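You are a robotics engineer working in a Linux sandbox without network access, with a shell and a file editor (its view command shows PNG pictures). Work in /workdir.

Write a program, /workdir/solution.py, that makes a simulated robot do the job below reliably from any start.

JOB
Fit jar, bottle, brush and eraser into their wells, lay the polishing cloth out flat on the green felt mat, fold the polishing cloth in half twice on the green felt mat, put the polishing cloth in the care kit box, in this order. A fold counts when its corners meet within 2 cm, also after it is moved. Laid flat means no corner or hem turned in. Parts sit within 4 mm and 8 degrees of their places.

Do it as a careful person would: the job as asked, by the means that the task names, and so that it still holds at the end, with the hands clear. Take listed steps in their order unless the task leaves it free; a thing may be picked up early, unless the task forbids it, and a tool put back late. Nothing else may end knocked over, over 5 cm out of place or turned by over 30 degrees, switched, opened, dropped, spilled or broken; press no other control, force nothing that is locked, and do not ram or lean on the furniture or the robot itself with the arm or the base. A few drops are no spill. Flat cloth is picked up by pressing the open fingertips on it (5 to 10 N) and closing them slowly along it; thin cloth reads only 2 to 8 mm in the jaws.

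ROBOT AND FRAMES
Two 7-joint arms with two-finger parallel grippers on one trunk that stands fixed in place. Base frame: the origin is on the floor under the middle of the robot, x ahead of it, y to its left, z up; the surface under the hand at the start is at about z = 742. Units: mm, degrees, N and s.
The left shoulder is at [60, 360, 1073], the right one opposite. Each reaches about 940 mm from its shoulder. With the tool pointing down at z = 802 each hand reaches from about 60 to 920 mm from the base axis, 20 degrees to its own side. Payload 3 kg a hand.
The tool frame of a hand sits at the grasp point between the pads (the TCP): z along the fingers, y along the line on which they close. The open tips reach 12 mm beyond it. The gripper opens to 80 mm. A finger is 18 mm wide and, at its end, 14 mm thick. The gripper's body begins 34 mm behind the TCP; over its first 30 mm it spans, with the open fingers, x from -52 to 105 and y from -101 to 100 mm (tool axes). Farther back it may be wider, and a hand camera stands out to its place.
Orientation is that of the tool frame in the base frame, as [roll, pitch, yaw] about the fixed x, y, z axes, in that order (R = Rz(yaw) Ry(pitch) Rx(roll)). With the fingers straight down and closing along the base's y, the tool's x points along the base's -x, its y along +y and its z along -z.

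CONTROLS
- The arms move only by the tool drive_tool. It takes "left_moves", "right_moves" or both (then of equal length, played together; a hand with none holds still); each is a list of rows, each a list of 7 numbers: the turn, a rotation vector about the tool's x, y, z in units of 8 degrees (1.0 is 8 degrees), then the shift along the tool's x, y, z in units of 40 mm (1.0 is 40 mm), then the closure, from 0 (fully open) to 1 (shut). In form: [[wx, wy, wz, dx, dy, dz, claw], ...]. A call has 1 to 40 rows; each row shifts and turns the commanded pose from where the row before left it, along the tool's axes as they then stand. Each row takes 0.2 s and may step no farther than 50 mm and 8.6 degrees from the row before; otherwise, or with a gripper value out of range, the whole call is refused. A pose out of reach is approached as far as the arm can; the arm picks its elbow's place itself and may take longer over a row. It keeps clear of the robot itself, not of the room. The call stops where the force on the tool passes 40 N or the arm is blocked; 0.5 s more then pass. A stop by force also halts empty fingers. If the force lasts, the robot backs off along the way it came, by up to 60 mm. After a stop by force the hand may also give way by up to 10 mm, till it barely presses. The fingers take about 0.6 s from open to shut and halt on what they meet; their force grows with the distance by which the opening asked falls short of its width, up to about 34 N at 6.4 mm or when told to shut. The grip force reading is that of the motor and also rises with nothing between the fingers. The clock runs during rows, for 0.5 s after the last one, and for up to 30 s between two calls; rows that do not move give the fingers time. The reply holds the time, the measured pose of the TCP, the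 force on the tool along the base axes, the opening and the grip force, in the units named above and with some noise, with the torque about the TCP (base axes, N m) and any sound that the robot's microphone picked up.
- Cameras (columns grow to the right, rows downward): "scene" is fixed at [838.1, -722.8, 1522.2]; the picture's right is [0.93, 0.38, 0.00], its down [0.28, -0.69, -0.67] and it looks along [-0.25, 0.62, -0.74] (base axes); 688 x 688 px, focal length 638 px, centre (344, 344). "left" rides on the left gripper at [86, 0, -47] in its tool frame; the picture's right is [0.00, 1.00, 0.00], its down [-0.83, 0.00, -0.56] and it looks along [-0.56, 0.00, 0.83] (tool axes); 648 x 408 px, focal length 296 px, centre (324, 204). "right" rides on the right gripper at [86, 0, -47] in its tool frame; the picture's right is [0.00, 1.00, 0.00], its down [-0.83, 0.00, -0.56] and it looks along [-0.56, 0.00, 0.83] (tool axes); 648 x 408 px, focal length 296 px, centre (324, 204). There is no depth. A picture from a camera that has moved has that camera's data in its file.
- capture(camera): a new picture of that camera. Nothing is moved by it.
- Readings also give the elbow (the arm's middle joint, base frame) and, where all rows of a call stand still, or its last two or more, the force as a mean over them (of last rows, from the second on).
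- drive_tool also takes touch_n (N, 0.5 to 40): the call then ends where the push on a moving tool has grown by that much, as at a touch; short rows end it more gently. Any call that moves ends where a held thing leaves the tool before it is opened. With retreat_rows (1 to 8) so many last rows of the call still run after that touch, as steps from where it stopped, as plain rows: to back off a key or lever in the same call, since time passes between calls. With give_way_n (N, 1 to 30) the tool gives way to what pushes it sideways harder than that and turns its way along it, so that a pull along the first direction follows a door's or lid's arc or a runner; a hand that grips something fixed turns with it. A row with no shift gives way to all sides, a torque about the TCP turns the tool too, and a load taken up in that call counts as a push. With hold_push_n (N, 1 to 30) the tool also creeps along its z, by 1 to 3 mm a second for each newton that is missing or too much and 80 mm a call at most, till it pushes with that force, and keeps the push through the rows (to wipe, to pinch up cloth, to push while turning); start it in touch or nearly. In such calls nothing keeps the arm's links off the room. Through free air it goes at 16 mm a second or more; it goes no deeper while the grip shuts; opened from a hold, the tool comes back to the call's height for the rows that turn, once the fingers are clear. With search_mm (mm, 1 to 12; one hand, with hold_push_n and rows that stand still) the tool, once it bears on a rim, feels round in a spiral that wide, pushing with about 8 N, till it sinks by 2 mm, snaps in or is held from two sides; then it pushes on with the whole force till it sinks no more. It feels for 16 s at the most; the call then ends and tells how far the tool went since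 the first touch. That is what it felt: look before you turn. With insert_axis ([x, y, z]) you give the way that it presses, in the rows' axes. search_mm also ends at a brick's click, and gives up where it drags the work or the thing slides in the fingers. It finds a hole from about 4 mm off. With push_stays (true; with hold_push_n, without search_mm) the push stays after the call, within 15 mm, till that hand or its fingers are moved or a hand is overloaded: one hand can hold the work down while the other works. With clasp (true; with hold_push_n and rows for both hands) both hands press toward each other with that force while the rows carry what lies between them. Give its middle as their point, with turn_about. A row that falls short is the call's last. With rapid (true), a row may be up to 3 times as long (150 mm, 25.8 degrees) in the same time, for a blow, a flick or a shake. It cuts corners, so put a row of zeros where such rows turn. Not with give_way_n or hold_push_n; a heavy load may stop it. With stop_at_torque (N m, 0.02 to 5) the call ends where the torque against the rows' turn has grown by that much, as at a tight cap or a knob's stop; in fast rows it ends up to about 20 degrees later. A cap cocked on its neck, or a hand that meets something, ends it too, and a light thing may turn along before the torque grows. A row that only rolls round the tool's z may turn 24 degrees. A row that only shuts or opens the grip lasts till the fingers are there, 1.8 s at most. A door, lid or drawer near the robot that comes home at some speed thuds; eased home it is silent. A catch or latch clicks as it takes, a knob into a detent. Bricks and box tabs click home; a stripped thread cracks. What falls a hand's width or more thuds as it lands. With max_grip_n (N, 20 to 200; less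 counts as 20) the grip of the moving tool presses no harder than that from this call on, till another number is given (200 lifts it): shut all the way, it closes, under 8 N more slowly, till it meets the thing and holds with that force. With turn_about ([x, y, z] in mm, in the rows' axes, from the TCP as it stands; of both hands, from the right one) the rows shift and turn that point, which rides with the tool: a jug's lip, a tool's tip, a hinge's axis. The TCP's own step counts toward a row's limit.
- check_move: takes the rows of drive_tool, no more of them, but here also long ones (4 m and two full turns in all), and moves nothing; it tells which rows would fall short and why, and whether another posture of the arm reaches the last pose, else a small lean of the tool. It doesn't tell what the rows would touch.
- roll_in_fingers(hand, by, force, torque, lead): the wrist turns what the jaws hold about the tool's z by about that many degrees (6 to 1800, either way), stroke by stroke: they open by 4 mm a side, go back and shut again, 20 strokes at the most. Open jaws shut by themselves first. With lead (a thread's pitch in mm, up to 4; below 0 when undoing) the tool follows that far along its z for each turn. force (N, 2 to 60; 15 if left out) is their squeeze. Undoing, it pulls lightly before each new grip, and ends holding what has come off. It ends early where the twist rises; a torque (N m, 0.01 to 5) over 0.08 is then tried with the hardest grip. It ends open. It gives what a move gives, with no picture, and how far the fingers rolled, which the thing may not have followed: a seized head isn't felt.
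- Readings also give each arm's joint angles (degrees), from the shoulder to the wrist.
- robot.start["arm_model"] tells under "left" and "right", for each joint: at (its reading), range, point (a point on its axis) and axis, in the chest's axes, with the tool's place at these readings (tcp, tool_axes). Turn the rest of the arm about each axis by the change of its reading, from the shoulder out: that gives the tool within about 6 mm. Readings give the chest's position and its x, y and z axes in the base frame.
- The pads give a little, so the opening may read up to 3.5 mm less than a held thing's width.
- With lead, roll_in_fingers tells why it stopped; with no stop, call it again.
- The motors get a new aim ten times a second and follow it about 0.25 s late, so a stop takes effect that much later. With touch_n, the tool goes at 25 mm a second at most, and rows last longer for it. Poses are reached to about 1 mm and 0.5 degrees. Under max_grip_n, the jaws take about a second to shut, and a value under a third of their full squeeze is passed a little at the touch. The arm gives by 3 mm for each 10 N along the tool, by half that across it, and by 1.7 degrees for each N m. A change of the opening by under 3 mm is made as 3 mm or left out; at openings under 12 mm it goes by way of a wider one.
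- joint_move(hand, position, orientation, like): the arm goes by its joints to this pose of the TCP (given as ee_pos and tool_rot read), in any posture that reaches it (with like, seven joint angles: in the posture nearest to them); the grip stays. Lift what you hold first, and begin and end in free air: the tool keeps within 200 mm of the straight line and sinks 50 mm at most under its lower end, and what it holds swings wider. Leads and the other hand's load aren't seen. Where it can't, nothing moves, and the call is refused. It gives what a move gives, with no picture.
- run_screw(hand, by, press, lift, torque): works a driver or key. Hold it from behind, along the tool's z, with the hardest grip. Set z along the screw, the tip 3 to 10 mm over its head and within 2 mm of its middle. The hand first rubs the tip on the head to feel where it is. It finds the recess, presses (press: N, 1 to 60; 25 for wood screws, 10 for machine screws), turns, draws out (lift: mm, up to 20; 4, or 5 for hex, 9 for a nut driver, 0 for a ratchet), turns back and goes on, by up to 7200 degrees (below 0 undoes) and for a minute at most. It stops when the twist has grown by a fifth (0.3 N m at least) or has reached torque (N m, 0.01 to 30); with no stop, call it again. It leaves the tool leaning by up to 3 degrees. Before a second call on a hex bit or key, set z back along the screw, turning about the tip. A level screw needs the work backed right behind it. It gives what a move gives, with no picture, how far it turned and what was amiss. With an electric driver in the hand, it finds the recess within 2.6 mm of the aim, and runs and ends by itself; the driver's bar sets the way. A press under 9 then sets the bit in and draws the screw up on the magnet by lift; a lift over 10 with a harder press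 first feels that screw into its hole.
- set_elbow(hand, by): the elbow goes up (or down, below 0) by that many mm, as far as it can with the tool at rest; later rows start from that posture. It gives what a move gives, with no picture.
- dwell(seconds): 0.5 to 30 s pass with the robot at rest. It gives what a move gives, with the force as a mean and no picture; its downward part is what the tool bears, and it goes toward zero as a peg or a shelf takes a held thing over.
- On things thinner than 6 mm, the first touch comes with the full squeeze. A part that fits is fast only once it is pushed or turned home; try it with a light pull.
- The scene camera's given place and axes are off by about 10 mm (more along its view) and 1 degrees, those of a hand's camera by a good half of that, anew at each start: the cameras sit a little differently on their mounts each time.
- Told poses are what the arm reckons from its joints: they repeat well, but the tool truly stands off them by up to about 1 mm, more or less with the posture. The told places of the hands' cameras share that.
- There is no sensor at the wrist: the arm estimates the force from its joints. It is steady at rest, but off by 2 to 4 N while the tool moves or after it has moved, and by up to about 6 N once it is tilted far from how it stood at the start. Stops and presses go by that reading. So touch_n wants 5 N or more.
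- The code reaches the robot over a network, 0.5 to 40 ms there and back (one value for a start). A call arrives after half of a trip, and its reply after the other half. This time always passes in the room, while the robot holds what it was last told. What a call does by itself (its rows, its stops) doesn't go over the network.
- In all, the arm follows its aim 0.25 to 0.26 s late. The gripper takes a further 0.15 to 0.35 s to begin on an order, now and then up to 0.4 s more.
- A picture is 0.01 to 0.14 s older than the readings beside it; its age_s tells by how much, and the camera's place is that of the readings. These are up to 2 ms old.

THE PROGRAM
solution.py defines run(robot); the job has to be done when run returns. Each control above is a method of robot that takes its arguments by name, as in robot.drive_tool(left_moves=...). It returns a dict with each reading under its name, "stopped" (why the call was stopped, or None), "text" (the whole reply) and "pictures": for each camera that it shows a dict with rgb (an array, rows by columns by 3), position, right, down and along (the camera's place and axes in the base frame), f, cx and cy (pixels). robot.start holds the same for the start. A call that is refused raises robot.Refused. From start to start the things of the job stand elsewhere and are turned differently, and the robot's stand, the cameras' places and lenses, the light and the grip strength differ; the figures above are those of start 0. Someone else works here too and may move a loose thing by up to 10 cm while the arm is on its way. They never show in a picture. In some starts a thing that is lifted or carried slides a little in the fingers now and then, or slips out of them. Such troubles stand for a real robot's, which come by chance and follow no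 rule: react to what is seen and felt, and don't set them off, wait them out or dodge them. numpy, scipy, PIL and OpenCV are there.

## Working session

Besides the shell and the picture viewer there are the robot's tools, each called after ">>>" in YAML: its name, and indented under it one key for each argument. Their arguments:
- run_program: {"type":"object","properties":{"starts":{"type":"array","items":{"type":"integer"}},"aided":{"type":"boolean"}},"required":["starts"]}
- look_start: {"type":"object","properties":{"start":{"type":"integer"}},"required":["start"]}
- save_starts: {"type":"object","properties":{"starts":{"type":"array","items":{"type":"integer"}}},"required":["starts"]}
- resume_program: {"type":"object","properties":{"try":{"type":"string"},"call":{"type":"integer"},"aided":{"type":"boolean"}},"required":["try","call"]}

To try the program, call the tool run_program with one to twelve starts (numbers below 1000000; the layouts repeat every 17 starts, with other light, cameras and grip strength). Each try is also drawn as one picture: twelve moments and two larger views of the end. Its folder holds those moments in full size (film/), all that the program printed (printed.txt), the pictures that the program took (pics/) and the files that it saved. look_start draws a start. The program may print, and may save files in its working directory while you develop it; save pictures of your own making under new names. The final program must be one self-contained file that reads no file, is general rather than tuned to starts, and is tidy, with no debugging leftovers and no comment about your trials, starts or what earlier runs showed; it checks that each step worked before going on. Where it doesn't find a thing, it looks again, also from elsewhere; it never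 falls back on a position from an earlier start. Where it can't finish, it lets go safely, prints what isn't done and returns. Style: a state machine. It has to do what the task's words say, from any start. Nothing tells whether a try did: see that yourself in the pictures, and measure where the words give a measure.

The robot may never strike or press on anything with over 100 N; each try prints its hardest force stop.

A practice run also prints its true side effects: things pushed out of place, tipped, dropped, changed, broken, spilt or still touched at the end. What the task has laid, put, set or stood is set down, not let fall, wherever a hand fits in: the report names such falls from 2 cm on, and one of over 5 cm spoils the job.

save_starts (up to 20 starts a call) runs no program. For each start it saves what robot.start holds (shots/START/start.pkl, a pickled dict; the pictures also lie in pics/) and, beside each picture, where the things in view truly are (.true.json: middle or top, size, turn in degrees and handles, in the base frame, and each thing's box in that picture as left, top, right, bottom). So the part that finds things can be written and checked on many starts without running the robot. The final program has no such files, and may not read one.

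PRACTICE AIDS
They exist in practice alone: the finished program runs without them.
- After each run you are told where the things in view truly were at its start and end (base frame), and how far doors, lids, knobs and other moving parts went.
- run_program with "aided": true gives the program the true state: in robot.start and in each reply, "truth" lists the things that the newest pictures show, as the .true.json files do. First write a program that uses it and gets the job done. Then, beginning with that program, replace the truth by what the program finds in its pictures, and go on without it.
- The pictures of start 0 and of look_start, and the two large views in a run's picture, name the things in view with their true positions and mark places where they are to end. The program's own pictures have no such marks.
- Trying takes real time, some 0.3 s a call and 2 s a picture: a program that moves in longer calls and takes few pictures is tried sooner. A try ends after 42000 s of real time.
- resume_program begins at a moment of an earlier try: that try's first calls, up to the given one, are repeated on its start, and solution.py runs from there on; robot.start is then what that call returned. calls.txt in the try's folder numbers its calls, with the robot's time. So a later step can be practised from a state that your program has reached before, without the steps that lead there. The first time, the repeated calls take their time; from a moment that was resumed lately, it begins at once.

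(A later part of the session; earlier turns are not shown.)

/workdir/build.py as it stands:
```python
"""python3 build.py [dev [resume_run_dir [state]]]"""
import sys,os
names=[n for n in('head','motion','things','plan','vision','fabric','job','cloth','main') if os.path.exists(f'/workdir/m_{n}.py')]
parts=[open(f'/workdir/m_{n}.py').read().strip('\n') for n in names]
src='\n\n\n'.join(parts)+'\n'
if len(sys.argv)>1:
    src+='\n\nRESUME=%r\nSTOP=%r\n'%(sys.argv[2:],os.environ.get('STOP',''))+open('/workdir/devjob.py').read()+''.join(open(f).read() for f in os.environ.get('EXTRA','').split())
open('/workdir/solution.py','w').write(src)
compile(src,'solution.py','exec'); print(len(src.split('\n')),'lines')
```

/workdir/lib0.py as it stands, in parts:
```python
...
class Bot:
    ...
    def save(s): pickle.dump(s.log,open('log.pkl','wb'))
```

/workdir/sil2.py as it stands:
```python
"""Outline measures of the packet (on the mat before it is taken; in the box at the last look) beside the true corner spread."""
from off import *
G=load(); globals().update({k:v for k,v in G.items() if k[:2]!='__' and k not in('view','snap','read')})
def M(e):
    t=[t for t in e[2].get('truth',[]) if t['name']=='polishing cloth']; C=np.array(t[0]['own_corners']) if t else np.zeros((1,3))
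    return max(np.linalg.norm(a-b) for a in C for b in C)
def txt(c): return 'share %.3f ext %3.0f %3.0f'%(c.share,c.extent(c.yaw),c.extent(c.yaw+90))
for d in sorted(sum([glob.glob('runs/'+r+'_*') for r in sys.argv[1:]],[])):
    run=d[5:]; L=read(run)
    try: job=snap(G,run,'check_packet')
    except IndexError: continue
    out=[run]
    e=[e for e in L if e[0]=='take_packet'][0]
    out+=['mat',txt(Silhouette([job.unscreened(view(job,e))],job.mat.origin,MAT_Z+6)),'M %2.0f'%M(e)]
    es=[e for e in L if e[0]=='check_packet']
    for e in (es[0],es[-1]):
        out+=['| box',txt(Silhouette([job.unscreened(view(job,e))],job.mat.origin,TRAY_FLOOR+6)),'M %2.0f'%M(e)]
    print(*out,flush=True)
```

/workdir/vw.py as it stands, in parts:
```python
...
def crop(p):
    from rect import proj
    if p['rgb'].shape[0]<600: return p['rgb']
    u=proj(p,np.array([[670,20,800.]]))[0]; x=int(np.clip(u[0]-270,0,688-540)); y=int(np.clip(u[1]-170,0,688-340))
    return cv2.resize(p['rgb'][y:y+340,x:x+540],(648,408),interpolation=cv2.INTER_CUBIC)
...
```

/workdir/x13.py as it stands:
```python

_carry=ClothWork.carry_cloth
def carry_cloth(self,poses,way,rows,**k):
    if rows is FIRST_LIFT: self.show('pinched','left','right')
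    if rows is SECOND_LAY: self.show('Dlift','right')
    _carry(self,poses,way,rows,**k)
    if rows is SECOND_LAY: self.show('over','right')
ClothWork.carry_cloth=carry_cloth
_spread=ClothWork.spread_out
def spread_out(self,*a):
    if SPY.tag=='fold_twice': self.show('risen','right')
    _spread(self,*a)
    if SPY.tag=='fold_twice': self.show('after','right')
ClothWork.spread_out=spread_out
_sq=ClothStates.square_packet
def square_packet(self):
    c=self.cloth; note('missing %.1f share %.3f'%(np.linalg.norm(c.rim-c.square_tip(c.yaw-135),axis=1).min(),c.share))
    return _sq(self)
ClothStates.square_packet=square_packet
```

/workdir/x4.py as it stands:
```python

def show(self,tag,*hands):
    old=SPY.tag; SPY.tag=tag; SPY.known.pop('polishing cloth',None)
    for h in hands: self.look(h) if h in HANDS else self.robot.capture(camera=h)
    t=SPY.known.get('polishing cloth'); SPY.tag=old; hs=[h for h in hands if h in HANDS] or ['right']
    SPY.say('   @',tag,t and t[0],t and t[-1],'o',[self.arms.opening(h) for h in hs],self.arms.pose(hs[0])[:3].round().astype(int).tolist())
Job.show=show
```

```bash
cd /workdir && EXTRA="x4.py x13.py" python3 build.py dev && cp solution.py dev_build.py && python3 build.py && cmp solution.py keep_172.py && sed -i "s#G=load();#G=load('/workdir/dev_build.py');#" sil2.py && time python3 sil2.py 142 148 151 166 2>&1 | tail -60
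```

```text
2042 lines
1940 lines
142_start368 mat share 0.266 ext 159 166 M 18 | box share 0.266 ext 158 162 M 16 | box share 0.263 ext 156 158 M 12
142_start369 mat share 0.267 ext 162 162 M 15 | box share 0.263 ext 162 168 M 23 | box share 0.263 ext 155 160 M 11
142_start370 mat share 0.267 ext 161 165 M 15 | box share 0.257 ext 162 157 M 16 | box share 0.259 ext 154 157 M 11
142_start371 mat share 0.270 ext 167 161 M 13 | box share 0.262 ext 157 169 M 22 | box share 0.257 ext 155 157 M 12
142_start372 mat share 0.262 ext 160 160 M 15 | box share 0.268 ext 159 174 M 27 | box share 0.260 ext 155 161 M 14
142_start373 mat share 0.272 ext 163 165 M 13 | box share 0.271 ext 160 169 M 20 | box share 0.271 ext 159 162 M 13
142_start374 mat share 0.271 ext 163 162 M 16 | box share 0.261 ext 156 168 M 23 | box share 0.259 ext 156 157 M 11
142_start375 mat share 0.267 ext 165 161 M 16 | box share 0.263 ext 157 166 M 18 | box share 0.266 ext 156 160 M 11
142_start376 mat share 0.264 ext 161 160 M 10 | box share 0.269 ext 157 174 M 25 | box share 0.259 ext 157 160 M 13
142_start377 mat share 0.267 ext 161 165 M 20 | box share 0.264 ext 157 166 M 19 | box share 0.264 ext 157 159 M 13
142_start378 mat share 0.249 ext 165 154 M 28 | box share 0.265 ext 159 176 M 30 | box share 0.257 ext 154 160 M 19
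142_start379 mat share 0.269 ext 163 164 M 17 | box share 0.265 ext 159 164 M 18 | box share 0.264 ext 157 158 M 11
148_start380 mat share 0.278 ext 160 171 M 31 | box share 0.280 ext 174 163 M 24 | box share 0.271 ext 162 160 M 21
148_start382 mat share 0.266 ext 162 161 M 16 | box share 0.264 ext 155 171 M 24 | box share 0.263 ext 157 158 M 11
148_start383 mat share 0.263 ext 164 162 M 21 | box share 0.270 ext 161 159 M 11 | box share 0.264 ext 161 156 M 12
148_start384 mat share 0.267 ext 160 166 M 12 | box share 0.244 ext 159 165 M 16 | box share 0.262 ext 156 160 M 11
148_start395 mat share 0.272 ext 158 169 M 26 | box share 0.267 ext 163 163 M 30 | box share 0.266 ext 158 159 M 23
148_start396 mat share 0.258 ext 163 160 M 15 | box share 0.252 ext 163 154 M 16 | box share 0.254 ext 155 154 M 14
148_start398 mat share 0.254 ext 165 156 M 13 | box share 0.256 ext 164 156 M 16 | box share 0.258 ext 154 157 M  9
148_start400 mat share 0.270 ext 167 165 M 14 | box share 0.271 ext 164 160 M 15 | box share 0.265 ext 162 158 M 14
148_start401 mat share 0.264 ext 162 163 M  8 | box share 0.263 ext 158 166 M 14 | box share 0.265 ext 157 159 M  8
148_start412 mat share 0.266 ext 162 163 M 14 | box share 0.266 ext 157 169 M 22 | box share 0.264 ext 156 162 M 10
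151_start414 mat share 0.263 ext 163 163 M 16 | box share 0.262 ext 161 165 M 18 | box share 0.261 ext 155 158 M 11
151_start415 mat share 0.264 ext 161 161 M 18 | box share 0.261 ext 161 164 M 20 | box share 0.262 ext 155 159 M 12
151_start416 mat share 0.269 ext 163 164 M 12 | box share 0.267 ext 158 165 M 17 | box share 0.269 ext 157 160 M  9
151_start417 mat share 0.277 ext 161 169 M 27 | box share 0.278 ext 171 157 M 32 | box share 0.264 ext 161 156 M 29
151_start418 mat share 0.268 ext 165 163 M  9 | box share 0.263 ext 159 166 M 18 | box share 0.260 ext 156 157 M 10
151_start419 mat share 0.269 ext 163 164 M 15 | box share 0.263 ext 159 162 M 17 | box share 0.265 ext 159 158 M 10
151_start420 mat share 0.269 ext 161 167 M 16 | box share 0.268 ext 158 168 M 21 | box share 0.270 ext 159 159 M 13
151_start421 mat share 0.270 ext 170 159 M 15 | box share 0.262 ext 157 172 M 24 | box share 0.256 ext 153 157 M 12
151_start422 mat share 0.268 ext 160 161 M 13 | box share 0.272 ext 158 174 M 27 | box share 0.263 ext 157 161 M 12
151_start423 mat share 0.266 ext 162 162 M 18 | box share 0.260 ext 156 167 M 20 | box share 0.259 ext 154 158 M 11
151_start429 mat share 0.258 ext 161 158 M 23 | box share 0.271 ext 158 176 M 33 | box share 0.264 ext 156 163 M 15
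151_start430 mat share 0.271 ext 164 163 M 17 | box share 0.266 ext 163 157 M 13 | box share 0.264 ext 160 156 M 11
166_start431 mat share 0.262 ext 158 163 M 14 | box share 0.261 ext 159 161 M 14 | box share 0.263 ext 156 156 M 12
166_start432 mat share 0.267 ext 166 158 M 25 | box share 0.265 ext 158 179 M 34 | box share 0.262 ext 160 163 M 19
166_start433 mat share 0.272 ext 161 167 M 18 | box share 0.269 ext 158 171 M 20 | box share 0.264 ext 156 159 M 13
166_start434 mat share 0.268 ext 162 165 M 18 | box share 0.263 ext 156 166 M 19 | box share 0.261 ext 155 157 M 13
166_start435 mat share 0.257 ext 160 155 M 15 | box share 0.268 ext 157 173 M 30 | box share 0.259 ext 157 159 M 14
166_start436 mat share 0.269 ext 164 165 M 15 | box share 0.274 ext 161 172 M 21 | box share 0.270 ext 157 163 M 12
166_start437 mat share 0.265 ext 163 163 M 19 | box share 0.261 ext 157 169 M 23 | box share 0.263 ext 156 159 M 14
166_start438 mat share 0.270 ext 165 165 M 14 | box share 0.259 ext 169 157 M 18 | box share 0.258 ext 156 156 M 16
166_start439 mat share 0.267 ext 163 160 M 19 | box share 0.260 ext 158 163 M 18 | box share 0.260 ext 155 157 M 12
166_start440 mat share 0.261 ext 156 162 M 11 | box share 0.263 ext 159 167 M 20 | box share 0.259 ext 158 157 M 11
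166_start441 mat share 0.264 ext 166 160 M 18 | box share 0.270 ext 162 161 M 13 | box share 0.265 ext 161 158 M 14
166_start442 mat share 0.266 ext 161 164 M 14 | box share 0.267 ext 157 172 M 26 | box share 0.266 ext 156 160 M 12
real	0m34.897s
user	0m33.695s
sys	0m1.691s
```

```bash
cd /workdir && python3 - <<'E'
import glob,re,os
from PIL import Image, ImageDraw
for d in sorted(glob.glob('runs/172_start*')):
    P=sorted((int(os.path.basename(p)[:3]),os.path.basename(p)[4:-4]) for p in glob.glob(d+'/pics/*.png'))
    seq=''.join(c[0] for n,c in P if n>0)
    T=[l.split() for l in open(d+'/calls.txt')]
    print(d[-4:],len(P),T[-1][1],seq)
ims=[Image.open(f'runs/172_start{s}/film.png').convert('RGB').crop((0,600,640,1000)).crop((200,150,480,380)).resize((420,345)) for s in range(2000,2012)]
o=Image.new('RGB',(420*4,345*3))
for i,m in enumerate(ims):
    ImageDraw.Draw(m).text((4,4),str(2000+i),fill=(255,0,0)); o.paste(m,((i%4)*420,(i//4)*345))
o.save('v_c.png')
E
```

```text
2000 87 594.5 lrlrlrlrlrrrrrrrrrrrrrrrrrrrrrrrrrrrrrrrrrrrrrrrrrrrrrrrrllrrllllllrlrllrllllllrrrrr
2001 57 432.7 lrlrlrlrlrrrrrrrrrrrrrrrrrrrllrlllrllrlrllrlllrlrrrrrr
2002 65 443.8 lrlrlrlrlrrrrrrrrrrrrrrrrrrrrrrrrrllrllllllrlllrllrlllllrrrrrr
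2003 86 699.4 lrlrlrlrlrrrrrrrrrrrrrrrrrrrlrrlllllrlrlrllrlllrllrlllrllrllllllrlllrllrlllrlrrrrrr
2004 65 450.7 lrlrlrlrlrrrrrrrrrrrrrrrrrrrllrrllllllrlrllrllllllrllllllrrrrr
2005 59 426.7 lrlrlrlrlrrrrrrrrrrrrrrrrrrrlrrlllrlllrlrllrlllrlrrrrrrr
2006 71 484.0 lrlrlrlrlrlllrrrrrrrrrrrrrrrrrrrrrrrrrrrrllrrllllllrlrllrllllllrrrrr
2007 63 446.7 lrlrlrlrlrlllllrrrrrrrrrrrrrrrrrrllrrllllllrlrllrllllllrrrrr
2008 64 483.8 lrlrlrlrlrrrrrrrrrrrrrrrrrrrllrlllrllrlrllrllllllrlllrlrrrrrr
2009 63 462.3 lrlrlrlrlrrrrlllrrrrrrrrrrrrrrrrrrllrllllrlrlrllrllllllrrrrr
2010 64 438.2 lrlrlrlrlrrrrrrrrrrrrrrrrrrrrrrrrrllrlllrlllrlrllrlllrlrrrrrr
2011 64 443.2 lrlrlrlrlrlrlrrrrrrrrrrrrrrrrrrrrrrrllrlllllrlrllrllllllrrrrr
```

```bash
cd /workdir && sed -n 1123,1380p solution.py
```

```text
class PartStates(Workplace):
    """The states that bring the parts into their wells. Each returns the next state."""

    hold = None

    @property
    def part(self):
        return next((part for part in PARTS if part not in self.seated), None)

    def survey(self):
        """Finds mat, box and parts, and learns from them how the hand cameras sit."""
        views = {hand: [] for hand in HANDS}

        def look_from(**targets):
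            self.arms.travel({hand: look_pose(hand, *target) for hand, target in targets.items()},
                             dict.fromkeys(HANDS, FULL_OPENING))
            for hand in HANDS:
                views[hand].append(self.look(hand))

        look_from(left=((590, 200), 1030, 0), right=((590, -220), 1030, 0))
        look_from(left=((760, 200), 1030, 0), right=((760, -220), 1030, 0))
        for hand in HANDS:
            self.cameras[hand].balance(views[hand])
        score, self.mat = find_mat(views["left"] + views["right"])
        if score < SURE:
            return self.survey
        mat = Model(self.mat, mat_outline, (60, 60, 0, 0, 0, 5), darker_inside=True)
        fit([mat], views["left"] + views["right"], (30, 15, 8))
        score, self.box = find_box(views["right"], mat.place)
        if score < SURE:
            return self.survey
        wells, far_end = self.box((90, 0, 0))[:2], mat.place((-40, 290, 0))[:2]
        look_from(left=(far_end, 960, -90), right=(wells, 900, 0))
        look_from(left=(far_end, 930, -20), right=(wells, 890, 80))
        look_from(left=(far_end, 960, 50), right=(wells, 900, 155))
        everything = views["left"] + views["right"]
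        fit([mat], everything, (30, 20, 12, 6), self.cameras.values())
        box = Model(find_box(views["right"], mat.place)[1], box_outline(()), (15, 15, 0, 0, 0, 5), darker_inside=True)
        fit([mat, box], everything, (6, 4, 2, 1, 1), self.cameras.values())
        if min(mat.support, box.support) < 0.75:
            return self.survey
        self.mat, self.box = mat.place, box.place
        for part in PARTS:
            self.spot_part(part, views["left"][:3] + views["right"][:2], self.mat(part_area()))
        return self.choose_part

    def choose_part(self):
        if self.part is None:
            return self.study_cloth
        if self.hints:
            return self.inspect_part
        return self.take_part if len(self.places) == len(PARTS) else self.search_part

    def search_part(self):
        """Looks from one place after another for a part whose place is not known."""
        part = next(part for part in PARTS if part not in self.places)
        area, best = self.mat(part_area()), (0.4, None)
        for offset, turn in (((-60, -80), 0), ((-60, 160), 0), ((-40, -300), 0), ((80, -80), 70), ((80, 160), 70),
                             ((-200, 0), 0), ((40, -300), 90), ((-60, 330), 0)):
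            view = self.look_at(self.mat((*offset, 0)), 1020, turn)
            if self.spot_part(part, [view], area):
                return self.choose_part
            best = max(best, find_any_way(part, [view], self.spots(part, area[::3])), key=lambda found: found[0])
            if best[0] > 0.8:
                break
        if best[1] is None:
            raise GiveUp(f"the {part.name} was not found")
        self.hints[part] = best[1](part.middle)
        return self.inspect_part

    def inspect_part(self):
        """Looks from three sides at the place where a part should be, and finds how it stands or lies."""
        part, hint = self.hints.popitem()
        views = [self.look_at(hint, 910, turn, SLANTING) for turn in (-50, 20, 100)]
        if np.linalg.norm(hint - self.box.origin) < 220:
            self.check_box(*[view.behind(hint + lattice(*[(-30, 30)] * 3)) for view in views])
        if part is not self.part or not self.check_seat(part, views):
            merit, place = find_any_way(part, [self.unscreened(view) for view in views], self.spots(part, around(hint, 130, 6)))
            if merit > SURE:
                self.places[part] = place
        return self.choose_part

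    def free_places(self, part, near):
        """Places on the mat or in the tray where a part can be stood, the roomiest and nearest first."""
        spots = self.mat(lattice(np.arange(-130, 0, 25), np.arange(-130, 150, 25), (0,)))
        spots = spots[spots[:, 1] < 40]
        room = np.min([obstacle.beside(spots) for obstacle in self.obstacles(but=part)], axis=0)
        spots = np.vstack([spots, self.box((*TRAY_CENTRE, TRAY_FLOOR - MAT_Z))])
        order = np.argsort(-np.minimum([*room, 95], 110) + np.linalg.norm(spots - near, axis=1) / 20)
        return [Frame.upright(*spots[k], self.mat.yaw + yaw) for k in order[:3] for yaw in (90 * (part is ERASER), 45, 135)]

    def plan_transfer(self, part):
        """The hold and grasp that take a part to its well, else to a free place to stand or lie on, or None."""
        place, obstacles, seat = self.places[part], self.obstacles(but=part), part.seat(self.box)
        fallen, free = place.tilt > UPRIGHT, self.free_places(part, place.origin)
        options = [("right", seat)] * (not fallen) + list(product(HANDS[::-1], free))
        if fallen:
            as_it_lies = [Frame(spot.origin - place.axes @ part.middle * (1, 1, 0), place.axes) for spot in free[::3]]
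            options += product(HANDS[::-1], [laid_down(part, spot) for spot in free] + as_it_lies)
        for hand, goal in options:
            transfer = best_transfer(hand, part, place, goal, obstacles)
            if transfer:
                grasp, side, grip = transfer
                return Hold(hand, part, grip, goal, goal is seat, fallen), grasp, side
        return None

    def free_part(self):
        """Draws a part that is hemmed in toward more room, under the shut fingertips."""
        part, arms = self.part, self.arms
        place, obstacles = self.places[part], self.obstacles(but=part)
        middle, points = place(part.middle), place(corners(part))
        taller = [obstacle for obstacle in obstacles if obstacle.top > middle[2]] or obstacles
        way = max((vec(*40 * heading(self.box.yaw + turn), 0, 0, 0, 0) for turn in range(0, 360, 45)),
                  key=lambda way: min(obstacle.beside(middle + way[:3]) for obstacle in taller))
        top = points[points[:, 2] > points[:, 2].max() - 3].mean(axis=0) + TIP_LENGTH * UP - 0.3 * way[:3]

        def comfort(hand, pose):
            return min(ease(hand, step, 0, obstacles, 2.0) for step in (pose, pose + way)) - abs(pose[4]) / 100

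        hand, pose = max(((hand, vec(*top, yaw, pitch, 0)) for hand, yaw, pitch in product(HANDS, range(-180, 181, 30), (0, 25))),
                         key=lambda choice: comfort(*choice))
        if comfort(hand, pose) < -0.3:
            raise GiveUp(f"no hand can get at the {part.name}")
        self.bring(hand, at_height(pose, TRAVEL_Z), 1)
        self.doubt(part)
        arms.go(hand, raised(pose, 12), step=25)
        arms.go(hand, raised(pose, -10), step=3, rest=0, touch_n=6)
        arms.go(hand, raised(arms.aim[hand], -2), raised(arms.aim[hand], -2) + way, step=5)
        return self.choose_part

    def take_part(self):
        part, arms = self.part, self.arms
        plan = self.plan_transfer(part)
        if plan is None:
            return self.free_part
        hold, grasp, side = plan
        hand = hold.hand
        self.bring(hand, at_height(grasp, TRAVEL_Z), open_gap(part, hold.grip))
        views = [self.look(hand)]
        if not self.still_there(part, views[0]):
            return self.choose_part
        arms.go(hand, at_height(grasp, max(grasp[2] + 35, Obstacle.of_part(part, side).top + 20)), step=30)
        views.append(self.look(hand))
        model = fit_part(part, views, side, *((vec(2, 2, 2), 1) if hold.may_lean else ((5, 5, 0), 5 * UP)))
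        self.doubt(part)
        if model.support < 0.55:
            return self.choose_part
        grasp = (model.place @ hold.grip).as_pose(grasp[3])
        arms.go(hand, raised(grasp, 25), step=25, rest=0)
        if arms.go(hand, grasp, step=5, touch_n=10):
            return self.choose_part
        arms.home_in(hand, grasp, tolerance=0.8, tries=3)
        arms.set_gap({hand: 0}, max_grip_n=PART_GRIP_N)
        miss = model.place.inverse()(arms.pose(hand)[:3]) - hold.grip.origin
        closing = hold.grip.axes[:, 1]
        hold.grip = Frame(hold.grip.origin + miss - closing * (miss @ closing), hold.grip.axes)
        self.hold = hold
        if not self.holding():
            return self.let_go
        if part.round:
            hold.first_look = self.in_hand(self.look(hand), hold.grip.inverse(), [(0, 0)], 2)
        return self.carry_part

    def still_there(self, part, view):
        """Checks the loose parts in a close picture; False if the part to take or a neighbour has been moved."""
        for other, place in list(self.places.items()):
            if other in self.seated or (other != part and not view.lookup(view.clear, view.project(place(corners(other)))).all()):
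                continue
            model = Model(place, part_outline(other), (3, 3, 0, 0, 0, 0))
            fit([model], [view], (4, 2))
            if model.support < 0.6 and part_probes(other).agreement([view], place.origin[None], place.axes)[0] < 0.3:
                self.doubt(other)
        return not self.hints

    def holding(self):
        return -6 < self.arms.opening(self.hold.hand) - self.hold.part.span(self.hold.grip) < 4

    def in_hand(self, view, start, slides, slack):
        """The held part's frame in the tool's: the best fit from start on, with each of some slides (ahead, up)."""
        closing = self.hold.grip.axes[:, 1]
        freedom = (*(0.4 + slack * (1 - np.abs(closing))), *(slack * np.abs(closing)))
        models = [Model(view.tool @ start.nudged(vec(*(ahead * np.cross(closing, UP) + up * UP), 0, 0, 0)),
                        part_outline(self.hold.part), freedom) for ahead, up in slides]
        for model in models:
            fit([model], [view], (4, 2, 1))
        best = max(enumerate(models), key=lambda pair: pair[1].support - 0.01 * pair[0])[1]
        return view.tool.inverse() @ best.place

    def slid_grip(self, view):
        """The grip as it is now, judged by how the part has shifted in the picture since it was taken."""
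        hold = self.hold
        now = self.in_hand(view, hold.first_look, [(0, 0), (0, -6), (7, -4), (-7, -4), (0, -12)], 5)
        return hold.grip @ hold.first_look @ now.inverse()

    def carry_part(self):
        hold, arms = self.hold, self.arms
        start, obstacles = arms.aim[hold.hand], self.obstacles()
        _, hold.release = best_release(hold.hand, hold.part, hold.grip, hold.goal, obstacles, start[3], hold.may_lean)
        hover = raised(hold.release, 15 + (INSERT_TOP - WELL_FLOOR) * hold.into_well)
        cargo = hold.grip.inverse()(np.vstack([band.vertices[::5] for band in LOOKS[hold.part]]))
        arms.go(hold.hand, *low_route(hold.hand, start, hover, cargo, obstacles), hover, step=35)
        if not self.holding():
            return self.let_go
        return self.insert_part if hold.into_well else self.stand_part

    def insert_part(self):
        """Lowers the part into its well; where it meets the rim, it comes again a little to one side."""
        hold, arms = self.hold, self.arms
        hand, view = hold.hand, self.look(hold.hand)
        self.check_box(view.behind((view.tool @ hold.grip.inverse())(corners(hold.part))))
        seat = hold.part.seat(self.box)
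        if np.linalg.norm(seat.origin - hold.goal.origin) > 5:
            hold.goal = seat
            return self.carry_part
        seat = seat @ hold.goal.inverse() @ Frame.of_tool(hold.release) @ hold.grip.inverse()
        grip = self.slid_grip(view) if hold.part.round else hold.grip
        slide = (hold.grip @ grip.inverse())(hold.part.middle) - hold.part.middle
        sunk_grip = Frame(hold.grip.origin - slide[2] * UP, hold.grip.axes)
        if hold.misses >= 6 or np.linalg.norm(slide) > 11:
            hold.grip, hold.goal, hold.into_well = sunk_grip, self.free_places(hold.part, seat.origin)[0], False
            return self.carry_part
        if (np.linalg.norm(slide[:2]) < 2) != (hold.misses == 1):
            grip = sunk_grip
        offset = heading(135 * hold.misses) * min(0.4 * hold.misses + 0.5, 2.2) * (hold.misses > hold.part.round)
        release = (seat @ grip).as_pose(hold.release[3]) + vec(*offset, 0, 0, 0, 0)
        depth = INSERT_TOP - WELL_FLOOR
        arms.go(hand, raised(release, depth + 5), step=8)
        arms.home_in(hand, raised(release, depth + 5), grip.inverse().origin)
        entry = arms.aim[hand]
        if not arms.go(hand, raised(entry, -10), step=2.5, rest=0, touch_n=6):
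            arms.go(hand, raised(entry, -depth - 9), step=3, rest=0, touch_n=7)
        if not self.holding() or arms.pose(hand)[2] < release[2] + depth / 2:
            return self.let_go
        hold.misses += 1
        arms.go(hand, raised(release, depth + 8), step=8)
        return self.insert_part if self.holding() else self.let_go

    def stand_part(self):
        hold = self.hold
        self.arms.go(hold.hand, raised(hold.release, -6), step=3, rest=0, touch_n=6)
        return self.let_go

    def let_go(self):
        """Opens the fingers, lifts them clear, and sees whether the part sits in its well."""
        hold, arms, self.hold = self.hold, self.arms, None
        hand, part = hold.hand, hold.part
        pose = arms.aim[hand]
        self.hints[part] = (Frame.of_tool(pose) @ hold.grip.inverse())(part.middle)
        if arms.opening(hand) > 15:
            arms.set_gap({hand: min(FULL_OPENING, arms.opening(hand) + (8 if hold.into_well else 20))})
        arms.go(hand, at_height(pose, max(pose[2], TRAVEL_Z)), step=25)
        if hold.into_well:
            view = self.look(hand)
            self.check_box(view.behind(part.seat(self.box)(corners(part))))
            self.check_seat(part, [view])
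        return self.choose_part
```

```bash
cd /workdir && python3 - <<'E'
import glob,os
from PIL import Image, ImageDraw
def sheet(run,a,b,out,cols=7):
    P=[p for p in sorted(glob.glob(f'runs/172_start{run}/pics/*.png')) if not p.endswith('000_scene.png')][a:b]
    W,H=280,176
    im=Image.new('RGB',(W*cols,H*((len(P)+cols-1)//cols)))
    for i,p in enumerate(P):
        m=Image.open(p).convert('RGB').resize((W,H)); ImageDraw.Draw(m).text((3,3),f'{run} '+os.path.basename(p)[:-4],fill=(255,0,0)); im.paste(m,((i%cols)*W,(i//cols)*H))
    return im
sheet(2000,12,61,None).save('v_d.png')
A=[sheet(r,12,40,None) for r in (2002,2006)]
o=Image.new('RGB',(A[0].width,sum(a.height for a in A))); y=0
for a in A: o.paste(a,(0,y)); y+=a.height
o.save('v_e.png')
A=[sheet(r,12,40,None) for r in (2010,2011)]
o=Image.new('RGB',(A[0].width,sum(a.height for a in A))); y=0
for a in A: o.paste(a,(0,y)); y+=a.height
o.save('v_f.png')
A=[sheet(r,12,40,None) for r in (2007,2009)]
o=Image.new('RGB',(A[0].width,sum(a.height for a in A))); y=0
for a in A: o.paste(a,(0,y)); y+=a.height
o.save('v_g.png')
E
```

```text
(no output)
```

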